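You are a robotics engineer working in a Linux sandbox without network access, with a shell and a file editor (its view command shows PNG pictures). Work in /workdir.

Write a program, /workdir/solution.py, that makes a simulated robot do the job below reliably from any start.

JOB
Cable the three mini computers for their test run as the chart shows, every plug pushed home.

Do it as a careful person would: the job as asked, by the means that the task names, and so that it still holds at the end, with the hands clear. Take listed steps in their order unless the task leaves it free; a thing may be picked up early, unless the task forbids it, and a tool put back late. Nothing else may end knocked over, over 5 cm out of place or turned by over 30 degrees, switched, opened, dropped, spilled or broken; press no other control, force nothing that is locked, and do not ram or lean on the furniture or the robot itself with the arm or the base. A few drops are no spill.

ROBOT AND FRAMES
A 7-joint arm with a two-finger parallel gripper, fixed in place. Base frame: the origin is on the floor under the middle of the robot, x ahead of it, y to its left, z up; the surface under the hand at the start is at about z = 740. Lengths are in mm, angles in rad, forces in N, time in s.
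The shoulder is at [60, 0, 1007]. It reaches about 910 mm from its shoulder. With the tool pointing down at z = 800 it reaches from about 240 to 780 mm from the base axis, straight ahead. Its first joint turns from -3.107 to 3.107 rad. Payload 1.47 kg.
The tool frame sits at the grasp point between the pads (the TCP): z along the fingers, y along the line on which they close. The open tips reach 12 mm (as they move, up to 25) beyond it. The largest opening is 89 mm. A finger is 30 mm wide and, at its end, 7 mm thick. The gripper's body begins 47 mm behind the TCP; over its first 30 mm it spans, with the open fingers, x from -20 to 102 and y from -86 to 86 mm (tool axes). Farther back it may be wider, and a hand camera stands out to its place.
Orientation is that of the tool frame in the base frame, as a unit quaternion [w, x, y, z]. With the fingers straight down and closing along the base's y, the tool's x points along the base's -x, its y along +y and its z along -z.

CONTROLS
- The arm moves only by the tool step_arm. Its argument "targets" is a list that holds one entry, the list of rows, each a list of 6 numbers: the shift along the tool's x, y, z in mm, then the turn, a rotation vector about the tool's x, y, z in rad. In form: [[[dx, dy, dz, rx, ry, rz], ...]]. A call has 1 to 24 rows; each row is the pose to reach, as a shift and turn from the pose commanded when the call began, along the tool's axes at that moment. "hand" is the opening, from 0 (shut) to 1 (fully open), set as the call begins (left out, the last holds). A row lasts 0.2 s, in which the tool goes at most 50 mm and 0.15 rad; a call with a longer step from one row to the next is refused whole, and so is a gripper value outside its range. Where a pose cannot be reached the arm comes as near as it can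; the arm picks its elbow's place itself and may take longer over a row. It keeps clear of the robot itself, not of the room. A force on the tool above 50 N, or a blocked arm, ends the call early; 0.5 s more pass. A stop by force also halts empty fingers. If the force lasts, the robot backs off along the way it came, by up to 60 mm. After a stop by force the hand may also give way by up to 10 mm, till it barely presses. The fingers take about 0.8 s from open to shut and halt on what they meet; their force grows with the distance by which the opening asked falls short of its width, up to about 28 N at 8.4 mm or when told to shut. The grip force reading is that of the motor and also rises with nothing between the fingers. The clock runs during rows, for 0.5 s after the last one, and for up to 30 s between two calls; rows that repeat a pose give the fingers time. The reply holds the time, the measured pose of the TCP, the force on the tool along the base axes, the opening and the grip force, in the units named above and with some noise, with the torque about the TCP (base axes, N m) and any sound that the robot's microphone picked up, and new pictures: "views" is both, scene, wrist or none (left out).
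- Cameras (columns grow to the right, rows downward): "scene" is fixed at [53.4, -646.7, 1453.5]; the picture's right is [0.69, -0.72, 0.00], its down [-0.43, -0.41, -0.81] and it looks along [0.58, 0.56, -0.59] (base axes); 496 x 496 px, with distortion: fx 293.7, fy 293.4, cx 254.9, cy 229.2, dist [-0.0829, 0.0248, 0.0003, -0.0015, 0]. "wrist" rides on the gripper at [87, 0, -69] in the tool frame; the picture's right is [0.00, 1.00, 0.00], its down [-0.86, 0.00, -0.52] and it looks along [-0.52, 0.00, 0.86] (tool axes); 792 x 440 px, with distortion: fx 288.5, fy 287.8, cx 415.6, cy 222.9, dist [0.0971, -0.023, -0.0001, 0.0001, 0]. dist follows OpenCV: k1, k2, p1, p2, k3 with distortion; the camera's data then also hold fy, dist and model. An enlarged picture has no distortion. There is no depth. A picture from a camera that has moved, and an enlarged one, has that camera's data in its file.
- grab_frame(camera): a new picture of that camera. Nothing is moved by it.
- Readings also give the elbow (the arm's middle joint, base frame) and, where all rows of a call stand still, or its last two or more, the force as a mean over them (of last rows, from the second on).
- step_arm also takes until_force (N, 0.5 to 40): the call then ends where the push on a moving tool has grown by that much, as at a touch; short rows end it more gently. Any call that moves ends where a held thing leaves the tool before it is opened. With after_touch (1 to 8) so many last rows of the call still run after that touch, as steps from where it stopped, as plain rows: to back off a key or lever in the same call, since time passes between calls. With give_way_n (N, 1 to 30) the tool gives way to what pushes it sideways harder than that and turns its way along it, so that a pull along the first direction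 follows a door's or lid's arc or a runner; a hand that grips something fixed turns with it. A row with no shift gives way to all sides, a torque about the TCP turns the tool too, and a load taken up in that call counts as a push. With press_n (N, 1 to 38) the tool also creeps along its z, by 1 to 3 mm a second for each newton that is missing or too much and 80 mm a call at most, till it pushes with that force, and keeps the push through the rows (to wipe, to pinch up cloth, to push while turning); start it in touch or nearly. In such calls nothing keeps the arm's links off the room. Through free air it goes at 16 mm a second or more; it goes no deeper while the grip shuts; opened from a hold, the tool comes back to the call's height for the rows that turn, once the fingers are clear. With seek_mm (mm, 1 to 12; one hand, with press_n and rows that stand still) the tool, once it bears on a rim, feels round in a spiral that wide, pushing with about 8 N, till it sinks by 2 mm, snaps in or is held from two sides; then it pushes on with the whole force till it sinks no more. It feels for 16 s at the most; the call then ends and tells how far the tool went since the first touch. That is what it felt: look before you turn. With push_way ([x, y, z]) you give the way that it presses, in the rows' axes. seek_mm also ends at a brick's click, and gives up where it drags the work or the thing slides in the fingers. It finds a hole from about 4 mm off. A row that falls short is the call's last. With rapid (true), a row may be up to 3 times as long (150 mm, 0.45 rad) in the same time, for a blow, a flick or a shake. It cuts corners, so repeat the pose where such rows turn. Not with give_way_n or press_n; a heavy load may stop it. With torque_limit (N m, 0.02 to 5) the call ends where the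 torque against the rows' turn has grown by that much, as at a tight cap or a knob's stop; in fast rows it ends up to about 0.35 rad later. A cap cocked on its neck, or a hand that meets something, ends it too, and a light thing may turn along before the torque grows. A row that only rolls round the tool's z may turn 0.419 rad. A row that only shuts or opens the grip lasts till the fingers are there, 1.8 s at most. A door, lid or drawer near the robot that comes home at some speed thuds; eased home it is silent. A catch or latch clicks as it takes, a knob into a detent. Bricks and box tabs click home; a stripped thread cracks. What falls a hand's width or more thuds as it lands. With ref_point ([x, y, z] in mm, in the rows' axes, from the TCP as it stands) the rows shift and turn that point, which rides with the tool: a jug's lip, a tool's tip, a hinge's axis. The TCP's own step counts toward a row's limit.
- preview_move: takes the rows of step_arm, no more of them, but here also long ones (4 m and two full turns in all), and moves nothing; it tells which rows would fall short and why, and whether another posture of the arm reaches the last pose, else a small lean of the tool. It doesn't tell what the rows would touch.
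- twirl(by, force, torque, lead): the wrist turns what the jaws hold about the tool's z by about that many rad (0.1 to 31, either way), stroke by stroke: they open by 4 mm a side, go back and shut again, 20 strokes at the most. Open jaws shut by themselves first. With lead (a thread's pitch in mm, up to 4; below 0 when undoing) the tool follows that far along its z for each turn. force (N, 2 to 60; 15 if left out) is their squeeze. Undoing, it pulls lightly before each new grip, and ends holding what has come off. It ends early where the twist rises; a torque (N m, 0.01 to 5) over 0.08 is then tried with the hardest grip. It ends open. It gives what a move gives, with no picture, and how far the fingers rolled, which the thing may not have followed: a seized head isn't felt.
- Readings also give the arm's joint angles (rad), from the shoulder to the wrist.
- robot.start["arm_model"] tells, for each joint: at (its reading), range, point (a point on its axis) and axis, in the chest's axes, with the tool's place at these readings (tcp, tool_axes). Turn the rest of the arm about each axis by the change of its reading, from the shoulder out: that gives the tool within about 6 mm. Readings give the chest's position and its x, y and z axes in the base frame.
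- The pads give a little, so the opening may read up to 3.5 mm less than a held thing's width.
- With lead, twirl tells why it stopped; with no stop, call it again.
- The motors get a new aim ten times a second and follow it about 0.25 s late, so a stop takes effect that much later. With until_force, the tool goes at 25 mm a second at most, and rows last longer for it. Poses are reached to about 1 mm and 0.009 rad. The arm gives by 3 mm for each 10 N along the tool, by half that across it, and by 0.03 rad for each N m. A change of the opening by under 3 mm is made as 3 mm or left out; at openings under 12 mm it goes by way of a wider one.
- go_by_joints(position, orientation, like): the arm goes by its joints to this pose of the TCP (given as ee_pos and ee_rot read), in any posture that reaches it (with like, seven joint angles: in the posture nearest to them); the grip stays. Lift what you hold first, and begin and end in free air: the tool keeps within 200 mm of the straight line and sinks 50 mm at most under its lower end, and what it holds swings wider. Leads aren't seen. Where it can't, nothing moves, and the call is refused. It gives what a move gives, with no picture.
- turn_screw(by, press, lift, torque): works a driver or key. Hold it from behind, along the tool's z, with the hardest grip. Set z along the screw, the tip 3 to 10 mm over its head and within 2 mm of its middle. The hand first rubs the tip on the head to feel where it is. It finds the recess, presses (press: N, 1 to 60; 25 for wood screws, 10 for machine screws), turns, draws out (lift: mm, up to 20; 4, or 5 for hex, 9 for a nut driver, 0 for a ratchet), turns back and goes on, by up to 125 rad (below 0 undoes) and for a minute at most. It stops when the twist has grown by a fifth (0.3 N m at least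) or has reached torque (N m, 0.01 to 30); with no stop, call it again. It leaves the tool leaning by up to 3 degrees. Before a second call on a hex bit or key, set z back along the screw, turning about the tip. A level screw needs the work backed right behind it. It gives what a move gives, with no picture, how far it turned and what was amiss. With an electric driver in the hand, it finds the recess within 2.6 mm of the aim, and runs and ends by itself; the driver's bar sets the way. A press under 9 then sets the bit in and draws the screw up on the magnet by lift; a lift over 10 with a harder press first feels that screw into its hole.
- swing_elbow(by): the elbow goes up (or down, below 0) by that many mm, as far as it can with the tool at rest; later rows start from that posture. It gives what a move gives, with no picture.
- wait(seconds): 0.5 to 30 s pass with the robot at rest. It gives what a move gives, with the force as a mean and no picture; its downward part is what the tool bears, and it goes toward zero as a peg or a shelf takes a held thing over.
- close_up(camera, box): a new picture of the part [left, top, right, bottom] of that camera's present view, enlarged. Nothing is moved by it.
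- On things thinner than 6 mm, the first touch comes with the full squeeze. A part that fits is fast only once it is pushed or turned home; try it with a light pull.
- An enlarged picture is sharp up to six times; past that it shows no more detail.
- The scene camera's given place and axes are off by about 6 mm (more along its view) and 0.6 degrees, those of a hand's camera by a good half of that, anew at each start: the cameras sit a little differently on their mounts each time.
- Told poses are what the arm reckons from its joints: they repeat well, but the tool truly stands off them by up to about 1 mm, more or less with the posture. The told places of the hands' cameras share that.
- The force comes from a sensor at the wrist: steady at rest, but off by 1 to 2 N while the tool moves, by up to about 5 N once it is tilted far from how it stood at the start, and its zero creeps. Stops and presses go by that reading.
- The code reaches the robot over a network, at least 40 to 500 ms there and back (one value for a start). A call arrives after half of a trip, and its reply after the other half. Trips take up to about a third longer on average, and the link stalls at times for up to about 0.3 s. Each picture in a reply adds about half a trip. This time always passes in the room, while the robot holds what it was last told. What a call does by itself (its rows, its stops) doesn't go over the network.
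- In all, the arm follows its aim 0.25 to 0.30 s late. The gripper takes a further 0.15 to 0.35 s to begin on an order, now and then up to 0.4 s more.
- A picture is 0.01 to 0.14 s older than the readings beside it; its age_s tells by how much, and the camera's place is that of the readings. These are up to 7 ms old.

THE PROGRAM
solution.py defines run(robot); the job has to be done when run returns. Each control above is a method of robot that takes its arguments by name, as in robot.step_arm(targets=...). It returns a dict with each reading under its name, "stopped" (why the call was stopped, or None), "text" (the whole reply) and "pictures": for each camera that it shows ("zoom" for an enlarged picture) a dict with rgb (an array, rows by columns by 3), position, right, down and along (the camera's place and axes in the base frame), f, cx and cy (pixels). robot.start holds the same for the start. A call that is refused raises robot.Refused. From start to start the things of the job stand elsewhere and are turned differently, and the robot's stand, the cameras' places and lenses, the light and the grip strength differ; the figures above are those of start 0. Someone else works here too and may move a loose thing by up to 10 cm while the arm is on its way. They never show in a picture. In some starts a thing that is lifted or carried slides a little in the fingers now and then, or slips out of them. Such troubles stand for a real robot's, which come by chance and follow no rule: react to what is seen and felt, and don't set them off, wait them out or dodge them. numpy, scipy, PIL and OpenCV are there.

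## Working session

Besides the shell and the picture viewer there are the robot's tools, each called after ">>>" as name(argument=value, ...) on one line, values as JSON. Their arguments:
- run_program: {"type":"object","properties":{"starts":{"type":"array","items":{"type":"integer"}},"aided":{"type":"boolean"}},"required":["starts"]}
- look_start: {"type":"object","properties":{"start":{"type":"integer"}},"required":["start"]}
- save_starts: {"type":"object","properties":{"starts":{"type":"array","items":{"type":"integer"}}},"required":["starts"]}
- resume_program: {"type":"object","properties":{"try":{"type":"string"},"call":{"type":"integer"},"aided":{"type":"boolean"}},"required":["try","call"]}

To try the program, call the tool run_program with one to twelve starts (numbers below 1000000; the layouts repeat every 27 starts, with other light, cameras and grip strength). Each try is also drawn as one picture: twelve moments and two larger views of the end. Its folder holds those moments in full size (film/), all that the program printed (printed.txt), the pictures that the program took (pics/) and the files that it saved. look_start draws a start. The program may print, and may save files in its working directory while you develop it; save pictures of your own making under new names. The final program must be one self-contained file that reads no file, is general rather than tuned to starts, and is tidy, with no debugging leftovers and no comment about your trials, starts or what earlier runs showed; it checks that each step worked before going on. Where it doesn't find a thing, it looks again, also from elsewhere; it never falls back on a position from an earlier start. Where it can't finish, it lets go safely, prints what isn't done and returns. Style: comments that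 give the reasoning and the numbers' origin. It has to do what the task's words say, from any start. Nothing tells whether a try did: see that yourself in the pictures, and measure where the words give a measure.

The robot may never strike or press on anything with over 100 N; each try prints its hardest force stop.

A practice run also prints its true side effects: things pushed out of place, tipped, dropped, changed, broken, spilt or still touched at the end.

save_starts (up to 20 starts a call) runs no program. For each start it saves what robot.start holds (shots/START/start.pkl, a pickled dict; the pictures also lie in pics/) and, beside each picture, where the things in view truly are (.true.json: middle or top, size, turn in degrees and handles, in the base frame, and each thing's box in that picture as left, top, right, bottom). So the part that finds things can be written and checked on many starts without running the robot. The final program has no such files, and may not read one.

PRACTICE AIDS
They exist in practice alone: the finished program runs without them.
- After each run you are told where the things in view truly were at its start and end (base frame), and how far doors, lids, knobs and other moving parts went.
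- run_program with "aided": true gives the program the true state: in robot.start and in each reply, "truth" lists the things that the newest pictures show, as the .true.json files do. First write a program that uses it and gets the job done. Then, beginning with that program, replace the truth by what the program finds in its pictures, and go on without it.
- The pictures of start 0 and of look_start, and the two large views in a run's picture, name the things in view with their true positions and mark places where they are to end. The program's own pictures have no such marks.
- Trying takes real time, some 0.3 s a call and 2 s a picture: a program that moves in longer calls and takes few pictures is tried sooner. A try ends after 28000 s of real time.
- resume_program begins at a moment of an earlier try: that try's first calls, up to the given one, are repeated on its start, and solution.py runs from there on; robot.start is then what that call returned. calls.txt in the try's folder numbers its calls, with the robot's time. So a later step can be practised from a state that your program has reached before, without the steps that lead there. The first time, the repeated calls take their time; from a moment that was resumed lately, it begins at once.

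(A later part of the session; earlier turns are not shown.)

```bash
cd /workdir; cat runs/015_start50/printed.txt | tail -20; tail -70 runs/015_start50/trace.txt; cat my/debug.py
```

```text
Not done: MONITOR VIDEO to GREEN VIDEO
Not done: NETWORK 1 to RED NET
Not done: NETWORK 2 to GREEN NET
Not done: NETWORK 3 to BLUE NET
Not done: RED 12V to HUB A
Not done: GREEN 12V to HUB B
Not done: BLUE 12V to HUB C
calls 59 clock 1158.7
      #1 1019s step {} [379.6, 149.4, 999.7] F [-0.9, -0.7, 0.1] op 88.7 j 0.274 2.354   stops so far: 1
      #2 1020s step {'hand': 1.0} [381.0, 149.8, 999.9] F [-1.0, -0.6, 0.4] op 88.7 j 0.274 2.354   stops so far: 1
      #3 1022s go_b {} [380.7, -79.3, 1000.1] F [-0.9, -0.2, -0.1] op 88.7 j -0.159 2.927   stops so far: 1
      #4 1026s step {'hand': 1.0} [379.5, 0.0, 999.3] F [-0.6, -1.2, -0.2] op 88.7 j -0.213 2.894   stops so far: 1
      #5 1028s step {'hand': 1.0} [602.9, -72.5, 897.1] F [-0.8, -1.3, 0.1] op 88.7 j -0.51 2.889   stops so far: 1
      #6 1030s step {'hand': 1.0} [639.4, -107.9, 911.6] F [-0.7, -0.8, 0.0] op 88.7 j -0.653 2.119   stops so far: 1
      #7 1033s step {'hand': 1.0} [666.6, -71.3, 923.0] F [-1.2, -0.1, -0.1] op 88.7 j -0.208 3.058   stops so far: 1
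      #8 1035s step {'hand': 1.0} [630.8, -123.9, 901.2] F [-0.6, -1.2, 0.4] op 88.7 j -0.59 2.409   stops so far: 1
      #9 1038s step {'hand': 1.0} [630.8, -18.3, 901.6] F [-0.8, -0.3, -0.6] op 88.7 j 1.211 3.056   stops so far: 1
      #10 1041s step {'hand': 1.0} [620.3, -296.0, 880.0] F [-1.3, 0.2, -0.2] op 88.7 j -0.08 2.443   stops so far: 1
      #11 1043s step {'hand': 1.0} [415.1, -356.3, 880.1] F [-1.4, -0.3, -0.6] op 88.7 j 0.208 2.096   stops so far: 1
      #12 1045s step {'hand': 1.0} [415.4, -210.8, 879.9] F [-1.1, 0.4, -0.1] op 88.7 j 0.822 2.389   stops so far: 1
      #13 1047s step {'hand': 1.0} [619.7, -150.6, 879.4] F [-1.1, 0.1, -0.6] op 88.7 j 0.342 2.574   stops so far: 1
      #14 1050s step {'hand': 1.0} [618.6, 6.3, 879.7] F [-1.3, -0.1, -0.1] op 88.7 j 0.66 2.651   stops so far: 1
      #15 1052s step {'hand': 1.0} [415.2, -64.0, 879.1] F [-1.1, 0.2, -0.4] op 88.7 j 1.569 2.71   stops so far: 1
      #16 1053s step {} [415.3, -64.3, 900.9] F [-1.3, -0.3, -0.1] op 88.7 j 1.632 2.679   stops so far: 1
      #17 1054s step {'hand': 1.0} [380.4, -63.9, 1000.0] F [-1.1, 0.1, -0.3] op 88.7 j 1.847 2.543   stops so far: 1
      #18 1061s go_b {} [379.9, 79.6, 999.6] F [-1.0, -0.3, -0.5] op 88.7 j 0.148 -2.932   stops so far: 1
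      #19 1064s step {'hand': 1.0} [602.6, 259.9, 898.7] F [-0.1, -1.4, 0.2] op 88.7 j 0.262 -2.135   stops so far: 1
      #20 1066s step {'hand': 1.0} [640.6, 295.0, 912.0] F [-0.9, -0.6, -0.2] op 88.7 j 0.426 -1.674   stops so far: 1
      #21 1068s step {'hand': 1.0} [666.7, 259.1, 922.9] F [-0.8, -0.5, -0.2] op 88.7 j 0.171 -2.606   stops so far: 1
      #22 1071s step {'hand': 1.0} [630.1, 205.9, 901.7] F [-1.1, -1.6, 0.3] op 88.7 j -0.408 -3.056   stops so far: 1
      #23 1073s step {'hand': 1.0} [630.2, 311.7, 901.7] F [-0.5, -0.4, -0.5] op 88.7 j 0.499 -2.14   stops so far: 1
      #24 1076s step {'hand': 1.0} [573.9, 423.8, 904.3] F [-0.7, -0.8, -0.3] op 88.7 j 0.419 -2.264   stops so far: 1
      #25 1078s step {'hand': 1.0} [414.7, 363.5, 879.6] F [-1.1, -0.2, -0.2] op 88.7 j 0.183 -2.325   stops so far: 1
      #26 1080s step {'hand': 1.0} [415.0, 218.6, 879.8] F [-1.4, 0.3, -0.2] op 88.7 j -0.075 -2.658   stops so far: 1
      #27 1082s step {'hand': 1.0} [620.4, 279.4, 879.4] F [-1.4, -0.3, -0.3] op 88.7 j 0.185 -2.585   stops so far: 1
      #28 1084s step {'hand': 1.0} [620.3, 134.2, 880.3] F [-1.0, -0.2, -0.3] op 88.7 j -0.079 -2.8   stops so far: 1
      #29 1086s step {'hand': 1.0} [415.8, 71.6, 880.0] F [-1.3, -0.1, -0.5] op 88.7 j -0.304 -2.995   stops so far: 1
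calibrate(22 views, <<run_path>.ArmModel object at 0x7f17871) -> False [0.1s]
      #30 1089s step {'hand': 1.0} [339.8, -59.3, 1000.3] F [-0.4, -1.9, -0.2] op 88.7 j 0.126 -3.061   stops so far: 1
      #31 1091s step {'hand': 1.0} [420.6, 60.3, 999.9] F [-0.7, -1.9, 0.1] op 88.7 j 0.424 -2.553   stops so far: 1
      #32 1094s step {'hand': 1.0} [600.4, 258.7, 898.8] F [-0.8, -1.6, 0.3] op 88.7 j 0.476 -2.201   stops so far: 1
      #33 1097s step {'hand': 1.0} [637.3, 294.8, 912.4] F [-0.7, -1.1, -0.7] op 88.7 j 0.579 -1.73   stops so far: 1
      #34 1099s step {'hand': 1.0} [663.1, 259.1, 922.5] F [-0.8, -0.7, -0.1] op 88.7 j 0.279 -2.667   stops so far: 1
      #35 1101s step {'hand': 1.0} [627.7, 205.1, 902.1] F [-0.8, -1.6, 0.6] op 88.7 j -0.421 -3.054   stops so far: 1
      #36 1104s step {'hand': 1.0} [627.4, 311.6, 901.6] F [-0.5, -0.6, -0.5] op 88.7 j 0.489 -2.136   stops so far: 1
      #37 1106s step {'hand': 1.0} [571.4, 423.8, 903.9] F [-0.8, -0.9, 0.2] op 88.7 j 0.412 -2.253   stops so far: 1
      #38 1108s step {'hand': 1.0} [412.3, 363.4, 879.7] F [-1.0, -0.1, -0.4] op 88.7 j 0.173 -2.318   stops so far: 1
      #39 1110s step {'hand': 1.0} [412.4, 218.3, 879.4] F [-1.0, -0.1, -0.2] op 88.7 j -0.091 -2.665   stops so far: 1
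      #40 1113s step {'hand': 1.0} [617.4, 279.2, 880.0] F [-0.9, -0.4, -0.2] op 88.7 j 0.18 -2.576   stops so far: 1
      #41 1115s step {'hand': 1.0} [617.6, 133.9, 879.0] F [-1.1, -0.1, -0.2] op 88.7 j -0.11 -2.779   stops so far: 1
      #42 1117s step {'hand': 1.0} [411.8, 72.4, 879.9] F [-1.0, -0.2, -0.5] op 88.7 j -0.36 -3.005   stops so far: 1
      #43 1118s step {} [411.8, 72.3, 900.6] F [-0.8, -0.1, -0.5] op 88.7 j -0.356 -3.018   stops so far: 1
      #44 1119s step {'hand': 1.0} [380.0, 71.9, 999.8] F [-0.8, -0.2, -0.5] op 88.7 j -0.281 -3.061   stops so far: 1
      #45 1127s go_b {} [380.1, -79.9, 1000.2] F [-0.6, -0.4, -0.1] op 88.7 j -0.159 2.934   stops so far: 1
      #46 1129s step {'hand': 1.0} [600.3, -71.5, 897.5] F [-0.5, -1.7, 0.0] op 88.7 j -0.087 2.744   stops so far: 1
      #47 1132s step {'hand': 1.0} [637.2, -107.0, 912.1] F [-0.5, -1.6, 0.1] op 88.7 j -0.267 1.983   stops so far: 1
      #48 1134s step {'hand': 1.0} [663.0, -70.9, 923.0] F [-0.8, -0.8, -0.1] op 88.7 j 0.002 2.974   stops so far: 1
      #49 1136s step {'hand': 1.0} [627.7, -124.1, 901.3] F [-0.6, -1.8, 0.3] op 88.7 j -0.333 2.33   stops so far: 1
      #50 1139s step {'hand': 1.0} [627.2, -18.4, 902.0] F [-0.6, -0.3, -0.4] op 88.7 j 1.227 3.058   stops so far: 1
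      #51 1142s step {'hand': 1.0} [617.4, -296.6, 879.8] F [-1.1, -0.2, -0.2] op 88.7 j -0.068 2.433   stops so far: 1
      #52 1144s step {'hand': 1.0} [411.9, -355.6, 879.6] F [-0.9, -0.3, -0.3] op 88.7 j 0.213 2.094   stops so far: 1
      #53 1146s step {'hand': 1.0} [412.5, -211.3, 880.2] F [-1.1, -0.3, -0.6] op 88.7 j 0.834 2.395   stops so far: 1
      #54 1149s step {'hand': 1.0} [617.3, -151.6, 880.2] F [-0.9, -0.6, -0.1] op 88.7 j 0.346 2.571   stops so far: 1
      #55 1151s step {'hand': 1.0} [616.7, 5.9, 880.3] F [-0.9, -0.2, -0.3] op 88.7 j 0.663 2.651   stops so far: 1
      #56 1153s step {'hand': 1.0} [412.1, -63.8, 880.6] F [-0.8, -0.4, -0.1] op 88.7 j 1.602 2.717   stops so far: 1
calibrate(22 views, <<run_path>.ArmModel object at 0x7f17871) -> False [0.1s]
      #57 1157s step {'hand': 1.0} [399.9, -130.0, 1001.5] F [-0.4, -1.5, -0.1] op 88.7 j 1.813 1.887   stops so far: 1
prepare() -> False [3.6s]
      #58 1158s step {} [400.5, -130.0, 950.3] F [-0.3, -1.5, 0.0] op 88.7 j 1.817 1.791   stops so far: 1
      #59 1159s step {} [380.1, -64.8, 1000.4] F [0.0, -1.6, -0.1] op 88.7 j 1.908 2.049   stops so far: 1


# ================================================================ development only
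import pickle, time, traceback
np.set_printoptions(suppress=True, precision=2, linewidth=200)
_PAL = np.array([(90,90,90),(235,235,235),(0,200,230),(40,40,220),(40,170,40),(220,90,30),(0,0,0)], np.uint8)
_NAMES = '? bench yellow red green blue black'.split()
class _Tap:
    def __init__(s, robot):
        s.r = robot; s.start = robot.start; s.Refused = robot.Refused; s.n = 0
        s.f = open('log.pkl', 'wb'); s.t = open('trace.txt', 'w'); s.dump('start', {}, robot.start); s.depth = 0; s.clock = 0
    def dump(s, name, kw, r):
        r = dict(r); r['pictures'] = {k: dict(p, rgb=cv2.imencode('.png', np.ascontiguousarray(p['rgb']), [cv2.IMWRITE_PNG_COMPRESSION, 1])[1]) for k, p in r.get('pictures', {}).items()}
        pickle.dump((name, kw, r), s.f); s.f.flush()
    def say(s, *a):
        print(*a, file=s.t, flush=True)
    def __getattr__(s, name):
        def call(**kw):
            r = getattr(s.r, name)(**kw); s.n += 1; s.dump(name, kw, r)
            if 'seek_mm' in kw: _event('seek')
            s.snaps = getattr(s, '__dict__').get('snaps', 0) + ('snap' in r.get('text', '').partition('heard')[2][:30])
            if 'pop' in r.get('text', '').partition('heard')[2][:30]: _event('POP')
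            if 'ee_pos' in r:
                s.clock = r['clock']
                extra = [l[:70] for l in r['text'].splitlines() if l.startswith(('heard', 'the tool went', 'stops so'))]
                s.say('      #%d %.0fs' % (s.n, r['clock']), name[:4], {k: (round(v, 2) if isinstance(v, float) else v) for k, v in kw.items() if k in ('hand', 'until_force', 'seek_mm', 'press_n')},
                      r['ee_pos'], 'F', r['force'], 'op', r['opening'], 'j', r['joint angles'][0], r['joint angles'][6], 'REACH' * ('out of reach' in r['text']), (r['stopped'] or '')[:60], *extra)
            return r
        return call
def _topview(sc, k=2):
    c = sc.cells; occ = np.zeros(c.shape, bool); occ[tuple(np.rint((sc.obstacles[0] - sc.origin) / sc.CELL).astype(int).T)] = True
    top = c.shape[2] - 1 - occ[..., ::-1].argmax(-1)
    lab = np.where(occ.any(-1), np.take_along_axis(c, top[..., None], -1)[..., 0], np.where(sc.well_seen, 1, 0))
    im = _PAL[lab].astype(float); h = np.where(occ.any(-1), top, 0)[..., None] / 30.
    im = (im * (1 - h) + h * np.array([255, 0, 255])).astype(np.uint8)
    im = cv2.resize(im[::-1, ::-1], None, fx=k, fy=k, interpolation=cv2.INTER_NEAREST)
    def px(p):
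        p = np.asarray(p, float); i = (p[..., :2] - sc.origin[:2]) / sc.CELL[:2]
        return np.stack([(c.shape[1] - 0.5 - i[..., 1]) * k, (c.shape[0] - 0.5 - i[..., 0]) * k], -1).round().astype(np.int32)
    return im, px
def _drawplug(im, px, p, col=(255, 0, 255)):
    c = np.array([(1, 1), (1, -1), (-1, -1), (-1, 1)]) * p.half[:2] @ p.axes[:, :2].T + p.centre
    cv2.polylines(im, [px(c)], True, col, 1); cv2.line(im, tuple(map(int, px(p.centre))), tuple(map(int, px(p.centre + 24 * p.axes[:, 0]))), col, 1)
    cv2.putText(im, '%.2f' % p.score, tuple(map(int, px(p.centre + 32 * p.axes[:, 0]) + [-12, 0])), 0, 0.4, col, 1)
def _show(x):
    if isinstance(x, Plug): return '<%s %s y%.0f p%.0f r%.0f s%.2f %s>' % (_NAMES[x.colour], x.centre.round(1), *np.degrees([x.yaw, x.pitch, x.roll]), x.score, x.socket or 'SIDE' * x.on_side)
    if isinstance(x, Grasp): return '<grasp c%.1f b%.0f %s t%.2f %s e%s>' % (x.cost, x.back, x.gaps, x.tilt, 'shallow' * x.shallow + 'FLIP' * x.flipped, x.entry[:2].round())
    if isinstance(x, Lead): return 'Lead(%s %s n%d)' % (_show(x.ends[0]), _show(x.ends[1]), len(x.path))
    if isinstance(x, Link): return x.left + '-' + x.right
    if isinstance(x, Scene): return 'scene'
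    if isinstance(x, float): return '%.2f' % x
    if isinstance(x, np.ndarray): return str(x.round(1)) if x.size < 10 else 'array'
    if isinstance(x, (tuple, list)): return '(' + ', '.join(map(_show, x)) + ')' if not (x and isinstance(x[0], View)) else '%d views' % len(x)
    return str(x)[:40]
_TAP = None; _EVENTS = []; _IM = [None]
def _hook(cls, name, after=None):
    f = getattr(cls, name)
    def g(self, *a, **k):
        t = time.process_time(); r = f(self, *a, **k)
        _TAP.say('%s%s -> %s [%.1fs]' % (name, _show(a), _show(r), time.process_time() - t))
        if after: after(self, a, r)
        return r
    setattr(cls, name, g)
def _stock(job, a, r):
    sc, found = r; im, px = _topview(sc, 2 if len(a) > 2 else 1.5)
    for lead in found:
        cv2.polylines(im, [px(lead.path)], False, (255, 255, 0), 1)
        for p in lead.ends: _drawplug(im, px, p)
    name = 'top_%03d.png' % _TAP.n; cv2.putText(im, name[:-4], (4, 14), 0, 0.5, (0, 255, 255), 1); cv2.imwrite(name, im); _IM[0] = im, px, name
def _drawgrasp(job, thing, g):
    im, px, name = _IM[0]; tcp, tool = g.pose(thing, job.rail.bench); w = g.opening(thing) / 2
    for e, col in ((g.entry, (0, 200, 200)), (0, (0, 128, 255))):
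        for s in (1, -1):
            cv2.polylines(im, [px(np.array([(15, s * w, TIP), (15, s * (w + 8), TIP), (-15, s * (w + 8), TIP), (-15, s * w, TIP)]) @ tool.T + tcp + e)], True, col, 1)
    cv2.putText(im, _show(g), (4, 30), 0, 0.45, (0, 255, 255), 1); cv2.imwrite(name, im)
def _event(text): _EVENTS.append('%s@%d' % (text, _TAP.n))
_hook(Job, 'take_stock', _stock)
_hook(Job, 'best_option', lambda j, a, r: r and _drawgrasp(j, r.plug, r.grasp))
_hook(Job, 'take', lambda j, a, r: (_drawgrasp(j, *a), r or _event('take-fail')))
_hook(Job, 'pick', lambda j, a, r: (a[0].side or _event('flip'), r or _event('pick-fail')))
_hook(Job, 'insert', lambda j, a, r: r or _event('insert-fail'))
for _n in ('pull_out', 'put_down', 'survey_all', 'press_again', 'unplug', 'recover'): _hook(Job, _n, lambda j, a, r, n=_n: _event(n))
for _n in ('choose', 'push_home', 'free_spot', 'prepare', 'enter', 'is_caught'): _hook(Job, _n)
_hook(Job, 'inspect', lambda j, a, r: (_TAP.say('doubtful', j.doubtful), j.doubtful and _event('doubt:' + ','.join(j.doubtful)))); STEPS = 40
_hook(Rail, 'calibrate')
_hook(Job, 'tipping_pose', lambda j, a, r: _event('tip' if r else 'no-tip'))
if INHAND:
    _ts = Job.take_stock
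    def _ts2(job, *a):
        if not job.plugged and job.arm.robot.start['clock'] > 100:
            for name, link in LINK_OF.items():
                if link.colour != YELLOW: job.plugged[name] = job.home(name, link.colour); job.felt.add(name)
        return _ts(job, *a)
    Job.take_stock = _ts2
    _bo = Job.best_option; _cnt = [0]
    def _bo2(job, link, lead, scene):      # try the righting first
        _cnt[0] += 1
        for p in lead.ends:
            if p.on_side and _cnt[0] < 4: p.on_side = -1
        r = _bo(job, link, lead, scene)
        for p in lead.ends: p.on_side = bool(p.on_side)
        return r
    Job.best_option = _bo2
    STEPS = 12
_work = Job.work
def _work2(job, steps):
    _work(job, steps); _event('END snaps=%d' % _TAP.snaps)
    face, green = job.rail.state[:2]; job.turn_to(-200)
    views = [job.look_from(face - dx, green + dy, h).label(job.rail) for dx, dy, h in ((110, 20, 228), (240, -40, 250), (150, -130, 228), (260, -230, 250), (110, -280, 228), (200, -350, 228))]
    sc = Scene(views, job.rail, (face - 300, green - 420), (face + 10, green + 160)); im, px = _topview(sc, 1); out = []
    hubs = [job.home('HUB ' + k, BLACK) for k in 'ABC']
    for c, col in (('RED', (0, 0, 255)), ('GREEN', (0, 200, 0)), ('BLUE', (255, 100, 0))):
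        r = sc.trace(job.home(c + ' 12V', BLACK), hubs); k = int(np.argmin([x[0] for x in r])); out.append('%s%.0f' % ('ABC'[k], r[k][0]))
        if r[k][1] is not None: cv2.polylines(im, [px(r[k][1])], False, col, 1)
    cv2.imwrite('final.png', im); _EVENTS.append('black:' + ','.join(out))
Job.work = _work2
_run = run
def run(robot):
    global _TAP
    _TAP = _Tap(robot); _EVENTS.clear()
    try: _run(_TAP)
    except Exception:
        _TAP.say(traceback.format_exc()); print(traceback.format_exc()[-900:])
    print('calls', _TAP.n, 'clock', _TAP.clock, *_EVENTS)
```

```bash
cd /workdir/my; wc -l src/*; cat src/a_head* src/b_*
```

```text
  152 src/a_head.py
  124 src/b_view.py
  149 src/c_rail.py
  258 src/d_scene.py
  133 src/e_arm.py
   76 src/f_grasp.py
  645 src/g_job.py
 1537 total
"""Cable three mini computers as their test chart shows.

All lengths are in mm and all places in the robot's base frame.  The sockets
face the robot along -x; "left" is +y.
"""
import contextlib
import itertools
import re
from collections import defaultdict, namedtuple

import cv2
import numpy as np
from scipy import ndimage
from scipy.optimize import least_squares
from scipy.spatial import cKDTree
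from scipy.spatial.transform import Rotation

# ---------------------------------------------------------------- the equipment

# Catalogue sizes: body width and height, nose length, half size of the socket's mouth.
Kind = namedtuple("Kind", "width height nose mouth")
NET = Kind(15.0, 13.0, 12.0, (6.5, 4.6))
VIDEO = Kind(21.0, 12.0, 8.0, (7.7, 2.9))
POWER = Kind(12.0, 12.0, 8.0, (3.4, 3.4))
BODY = 28.0          # length of every plug's body
BOOT = 12.0          # the tapered sleeve behind the body
CORD_RADIUS = 2.25

# Pixel classes.  A lead is known by its colour.
UNKNOWN, BENCH, YELLOW, RED, GREEN, BLUE, BLACK = range(7)
COLOURS = (YELLOW, RED, GREEN, BLUE, BLACK)
KIND = {YELLOW: VIDEO, RED: NET, GREEN: NET, BLUE: NET, BLACK: POWER}
CORD_LENGTH = {YELLOW: 430.0, RED: 390.0, GREEN: 390.0, BLUE: 390.0, BLACK: 390.0}   # boot to boot

# The boxes on the rail: their middles, measured along the rail from the green
# computer, and their sockets from left to right.
COMPUTER = (("NET", NET), ("VIDEO", VIDEO), ("12V", POWER))
BOXES = {
    "MONITOR": (367.3, (("VIDEO", VIDEO),)),
    "NETWORK": (254.3, (("1", NET), ("2", NET), ("3", NET))),
    "RED": (127.1, COMPUTER),
    "GREEN": (0.0, COMPUTER),
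    "BLUE": (-127.1, COMPUTER),
    "HUB": (-258.1, (("A", POWER), ("B", POWER), ("C", POWER))),
}
PITCH = 36.0         # from socket to socket within a box
SOCKET_HEIGHT = 47.0  # above the bench
BOX_BOTTOM, BOX_TOP = -22.0, 27.0   # from the sockets' height

Socket = namedtuple("Socket", "box along kind")
SOCKETS = {f"{box} {label}": Socket(box, middle + PITCH * ((len(row) - 1) / 2 - i), kind)
           for box, (middle, row) in BOXES.items() for i, (label, kind) in enumerate(row)}

# The chart on the wall, each line with its left socket first.
Link = namedtuple("Link", "colour left right")
CHART = (
    Link(YELLOW, "MONITOR VIDEO", "GREEN VIDEO"),
    Link(RED, "NETWORK 1", "RED NET"),
    Link(GREEN, "NETWORK 2", "GREEN NET"),
    Link(BLUE, "NETWORK 3", "BLUE NET"),
    Link(BLACK, "RED 12V", "HUB A"),
    Link(BLACK, "GREEN 12V", "HUB B"),
    Link(BLACK, "BLUE 12V", "HUB C"),
)
LINK_OF = {name: link for link in CHART for name in link[1:]}


# ---------------------------------------------------------------- geometry

def unit(v):
    return v / (np.linalg.norm(v, axis=-1, keepdims=True) + 1e-12)


def wrap(angle):
    return (angle + np.pi) % (2 * np.pi) - np.pi


def heading(yaw):
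    return np.stack([np.cos(yaw), np.sin(yaw), np.zeros_like(yaw)], -1)


def frame(yaw, pitch=0.0, roll=0.0):
    """Axes (columns) of a thing that points along yaw with its nose up by pitch."""
    return Rotation.from_euler("ZYX", [yaw, -pitch, roll]).as_matrix()


def tool_frame(yaw=0.0, tilt=0.0, roll=0.0, flipped=False):
    """Fingers down and tilted forward, with the camera behind them or, flipped, ahead of them."""
    return frame(yaw, tilt, roll) @ np.diag([1.0, -1.0, -1.0] if flipped else [-1.0, 1.0, -1.0])


def turn(rotation_vector):
    return Rotation.from_rotvec(rotation_vector).as_matrix()


def told_pose(reply):
    w, x, y, z = reply["ee_rot"]
    return np.array(reply["ee_pos"], float), Rotation.from_quat([x, y, z, w]).as_matrix()


def lattice(*axes):
    return np.stack(np.meshgrid(*axes, indexing="ij"), -1)


class ArmModel:
    """The arm's geometry, and the small errors of its joints' zeros and of its camera's mount."""

    def __init__(self, start):
        model = start["arm_model"]
        chest, origin = np.array(start["chest axes"]).T, np.array(start["chest position"])
        self.zero = np.array(model["at"])
        self.limits = np.array(model["range"]).T
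        self.points = np.array(model["point"]) @ chest.T + origin
        self.axes = unit(np.array(model["axis"]) @ chest.T)
        self.tcp, self.tool = chest @ model["tcp"] + origin, chest @ np.array(model["tool_axes"]).T
        self.errors = np.zeros(13)   # seven joints; the camera's shift and turn in the tool's axes

    def forward(self, joints):
        """The tool's place and axes, and its shift and turn per radian of each joint."""
        axes, shift, points, spins = np.eye(3), np.zeros(3), [], []
        for point, axis, step in zip(self.points, self.axes, turn(self.axes * (joints - self.zero)[:, None])):
            points.append(axes @ point + shift)
            spins.append(axes @ axis)
            shift, axes = shift + axes @ (point - step @ point), axes @ step
        tcp = axes @ self.tcp + shift
        return tcp, axes @ self.tool, np.c_[np.cross(spins, tcp - np.array(points)), spins].T

    def inverse(self, tcp, tool, joints):
        """Joint angles near the given ones that reach the pose, or None."""
        low, high = self.limits[0] + 0.08, self.limits[1] - 0.08
        scale = np.array([1, 1, 1, 200, 200, 200])     # a radian counts as 200 mm
        joints = np.array(joints, float)
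        for _ in range(60):
            place, axes, jacobian = self.forward(joints)
            miss = np.r_[tcp - place, Rotation.from_matrix(tool @ axes.T).as_rotvec()] * scale
            if np.linalg.norm(miss) < 0.3:
                return joints
            jacobian = jacobian * scale[:, None]
            for _ in range(3):
                step = jacobian.T @ np.linalg.solve(jacobian @ jacobian.T + 25 * np.eye(6), miss)
                stuck = ((joints <= low) & (step < 0)) | ((joints >= high) & (step > 0))
                if not stuck.any():
                    break
                jacobian[:, stuck] = 0
            joints = np.clip(joints + step * min(1, 0.3 / (abs(step).max() + 1e-9)), low, high)
        return None

    def true_pose(self, told, jacobian):
        error = jacobian @ self.errors[:7]
        return told[0] + error[:3], turn(error[3:]) @ told[1]


# ---------------------------------------------------------------- pictures

# What the wide-open fingers hide, as (y, z) in the tool's plane x = 0, with a margin.
FINGER_OUTLINE = ((51, 34), (68, 34), (70, -12), (110, -50), (0, -50), (0, -26), (35, -26), (35, 3))


class View:
    """One picture of the wrist camera, freed of distortion."""

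    def __init__(self, reply, model, camera="wrist"):
        picture = reply["pictures"][camera]
        self.told = tcp, tool = told_pose(reply)
        self.jacobian = model.forward(np.array(reply["joint angles"]))[2]
        self.seat = (np.array(picture["position"], float) - tcp) @ tool
        self.aim = Rotation.from_matrix([picture[k] for k in ("right", "down", "along")]).as_matrix() @ tool
        # The told centre counts from a pixel's corner, OpenCV from its middle.
        self.K = np.array([[picture["f"], 0, picture["cx"] - 0.5],
                           [0, picture.get("fy", picture["f"]), picture["cy"] - 0.5], [0, 0, 1]])
        rgb = np.ascontiguousarray(picture["rgb"])
        self.size = rgb.shape[1::-1]
        u, v = cv2.initUndistortRectifyMap(self.K, np.array(picture.get("dist", [0.0] * 5), float),
                                           None, self.K, self.size, cv2.CV_32FC1)
        self.rgb = cv2.remap(rgb, u, v, cv2.INTER_CUBIC, borderMode=cv2.BORDER_REPLICATE)
        self.inside = (u > 1) & (u < self.size[0] - 2) & (v > 1) & (v < self.size[1] - 2)
        self.labels = None
        self.correct(model)

    def correct(self, model):
        self.tcp, self.tool = model.true_pose(self.told, self.jacobian)
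        self.position = self.tcp + self.tool @ (self.seat + model.errors[7:10])
        self.matrix = self.K @ self.aim @ (self.tool @ turn(model.errors[10:])).T

    def project(self, points):
        h = (points - self.position) @ self.matrix.T
        return h[..., :2] / np.maximum(h[..., 2:], 1e-3)

    def rays(self, pixels):
        pixels = np.asarray(pixels, float)
        return np.concatenate([pixels, np.ones_like(pixels[..., :1])], -1) @ np.linalg.inv(self.matrix).T

    def at_height(self, pixels, z):
        rays = self.rays(pixels)
        return self.position + rays * (z - self.position[2]) / np.minimum(rays[..., 2:], -1e-3)

    def sample(self, image, points, interpolation=cv2.INTER_LINEAR):
        """The image's values at a two-dimensional array of points in space."""
        return cv2.remap(image, self.project(points).astype(np.float32), None, interpolation)

    def unhidden(self):
        """Pixels that show the room and not the open fingers."""
        mask = self.inside.astype(np.uint8)
        for side in (1, -1):
            outline = np.array([(0, side * y, z) for y, z in FINGER_OUTLINE]) @ self.tool.T + self.tcp
            cv2.fillPoly(mask, [self.project(outline).round().astype(np.int32)], 0)
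        return mask > 0

    def label(self, rail):
        """Class the pixels that look at the bench in front of the rail."""
        pixels = lattice(np.arange(self.size[1]), np.arange(self.size[0]))[..., ::-1]
        ground = self.at_height(pixels, rail.bench)
        # Farther than 450 mm a cord is under three pixels wide.
        usable = self.unhidden() & (np.linalg.norm(ground - self.position, axis=-1) < 450)
        usable &= ground[..., 0] < rail.face(0) + 70
        for share in (0, 0.1, 0.2, 0.3):
            usable &= ~rail.covers(ground + share * (self.position - ground), 3)
        self.labels = np.zeros(usable.shape, np.uint8)
        on_bench = usable & (ground[..., 0] > rail.face(0) - rail.DEPTH)
        if on_bench.sum() < 1000:
            return self
        self.labels[:] = classify(self.rgb, on_bench) * usable
        return self


def square(size):
    return np.ones((size, size), np.uint8)


def grown(mask, pixels):
    return cv2.dilate(mask.astype(np.uint8), square(2 * pixels + 1)) > 0


def classify(rgb, on_bench):
    """Class each pixel as bench or as a lead's colour, judging by the bench around it."""
    image = cv2.GaussianBlur(rgb.astype(np.float32), (0, 0), 0.5) + 1
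    image /= bench_tint(image[on_bench][::3])
    light = cv2.morphologyEx(cv2.GaussianBlur(image.min(-1), (0, 0), 2), cv2.MORPH_CLOSE, square(61))
    image /= cv2.GaussianBlur(light, (0, 0), 6)[..., None]
    r, g, b = cv2.split(image)
    weakest = image.min(-1)      # low on every lead, whatever its colour
    hue, saturation, value = cv2.split(cv2.cvtColor(image, cv2.COLOR_RGB2HSV))
    peak = cv2.dilate(saturation * (saturation * value > 0.15), square(5))
    coloured = (peak > 0.36) & (saturation > np.maximum(0.6 * peak, 0.27))
    by_hue = np.array([RED, YELLOW, GREEN, BLUE, RED], np.uint8)[np.digitize(hue, (25, 85, 180, 290))]
    # A contact shadow can be as dark as a black lead, but it keeps the bench's tint, against
    # which black plastic is a fifth bluer.  A far cord is paler, but a thin sharp line.
    shade = g - 2.2 * np.clip(cv2.GaussianBlur(b / r, (0, 0), 0.8) - 1, 0, 0.2)
    thin = cv2.morphologyEx(weakest, cv2.MORPH_BLACKHAT, square(7)) > 0.3
    black = ((shade < 0.29) | thin) & (g < 0.7) & ~grown(coloured, 2)
    black = ndimage.binary_opening(black, square(2))
    labels = np.where(coloured, by_hue, np.where(black, BLACK, BENCH)).astype(np.uint8)
    # Blur mixes light, not pixel values: a lead's edge is where half the bench's light is reached.
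    linear = np.minimum(weakest, 1.1) ** 2.2
    bright, dark = cv2.dilate(linear, square(5)), cv2.erode(linear, square(5))
    fringe = (linear < (bright + dark) / 2) & (bright > dark + 0.35)
    for _ in range(2):
        wider = cv2.dilate(labels, cv2.getStructuringElement(cv2.MORPH_CROSS, (3, 3)))
        labels = np.where((labels == BENCH) & fringe, wider, labels)
    return labels


def bench_tint(pixels):
    """The bench's colour, from pixels that mostly show it."""
    usual = np.median(pixels, 0)
    if usual.max() < 248:
        return usual / usual[1]
    # Overexposed: only the soft shadows keep the tint.  They are the most yellow of the pale pixels.
    pale = pixels[(pixels.max(1) < 250) & (pixels.min(1) > 0.72 * pixels.max(1)) & (pixels[:, 1] > 170)]
    if len(pale) < 10:
        return np.ones(3, np.float32)
    yellowness = pale[:, 0] / pale[:, 2]
    shadows = pale[yellowness >= np.percentile(yellowness, 60)]
    return np.median(shadows / shadows[:, 1:2], 0)
```

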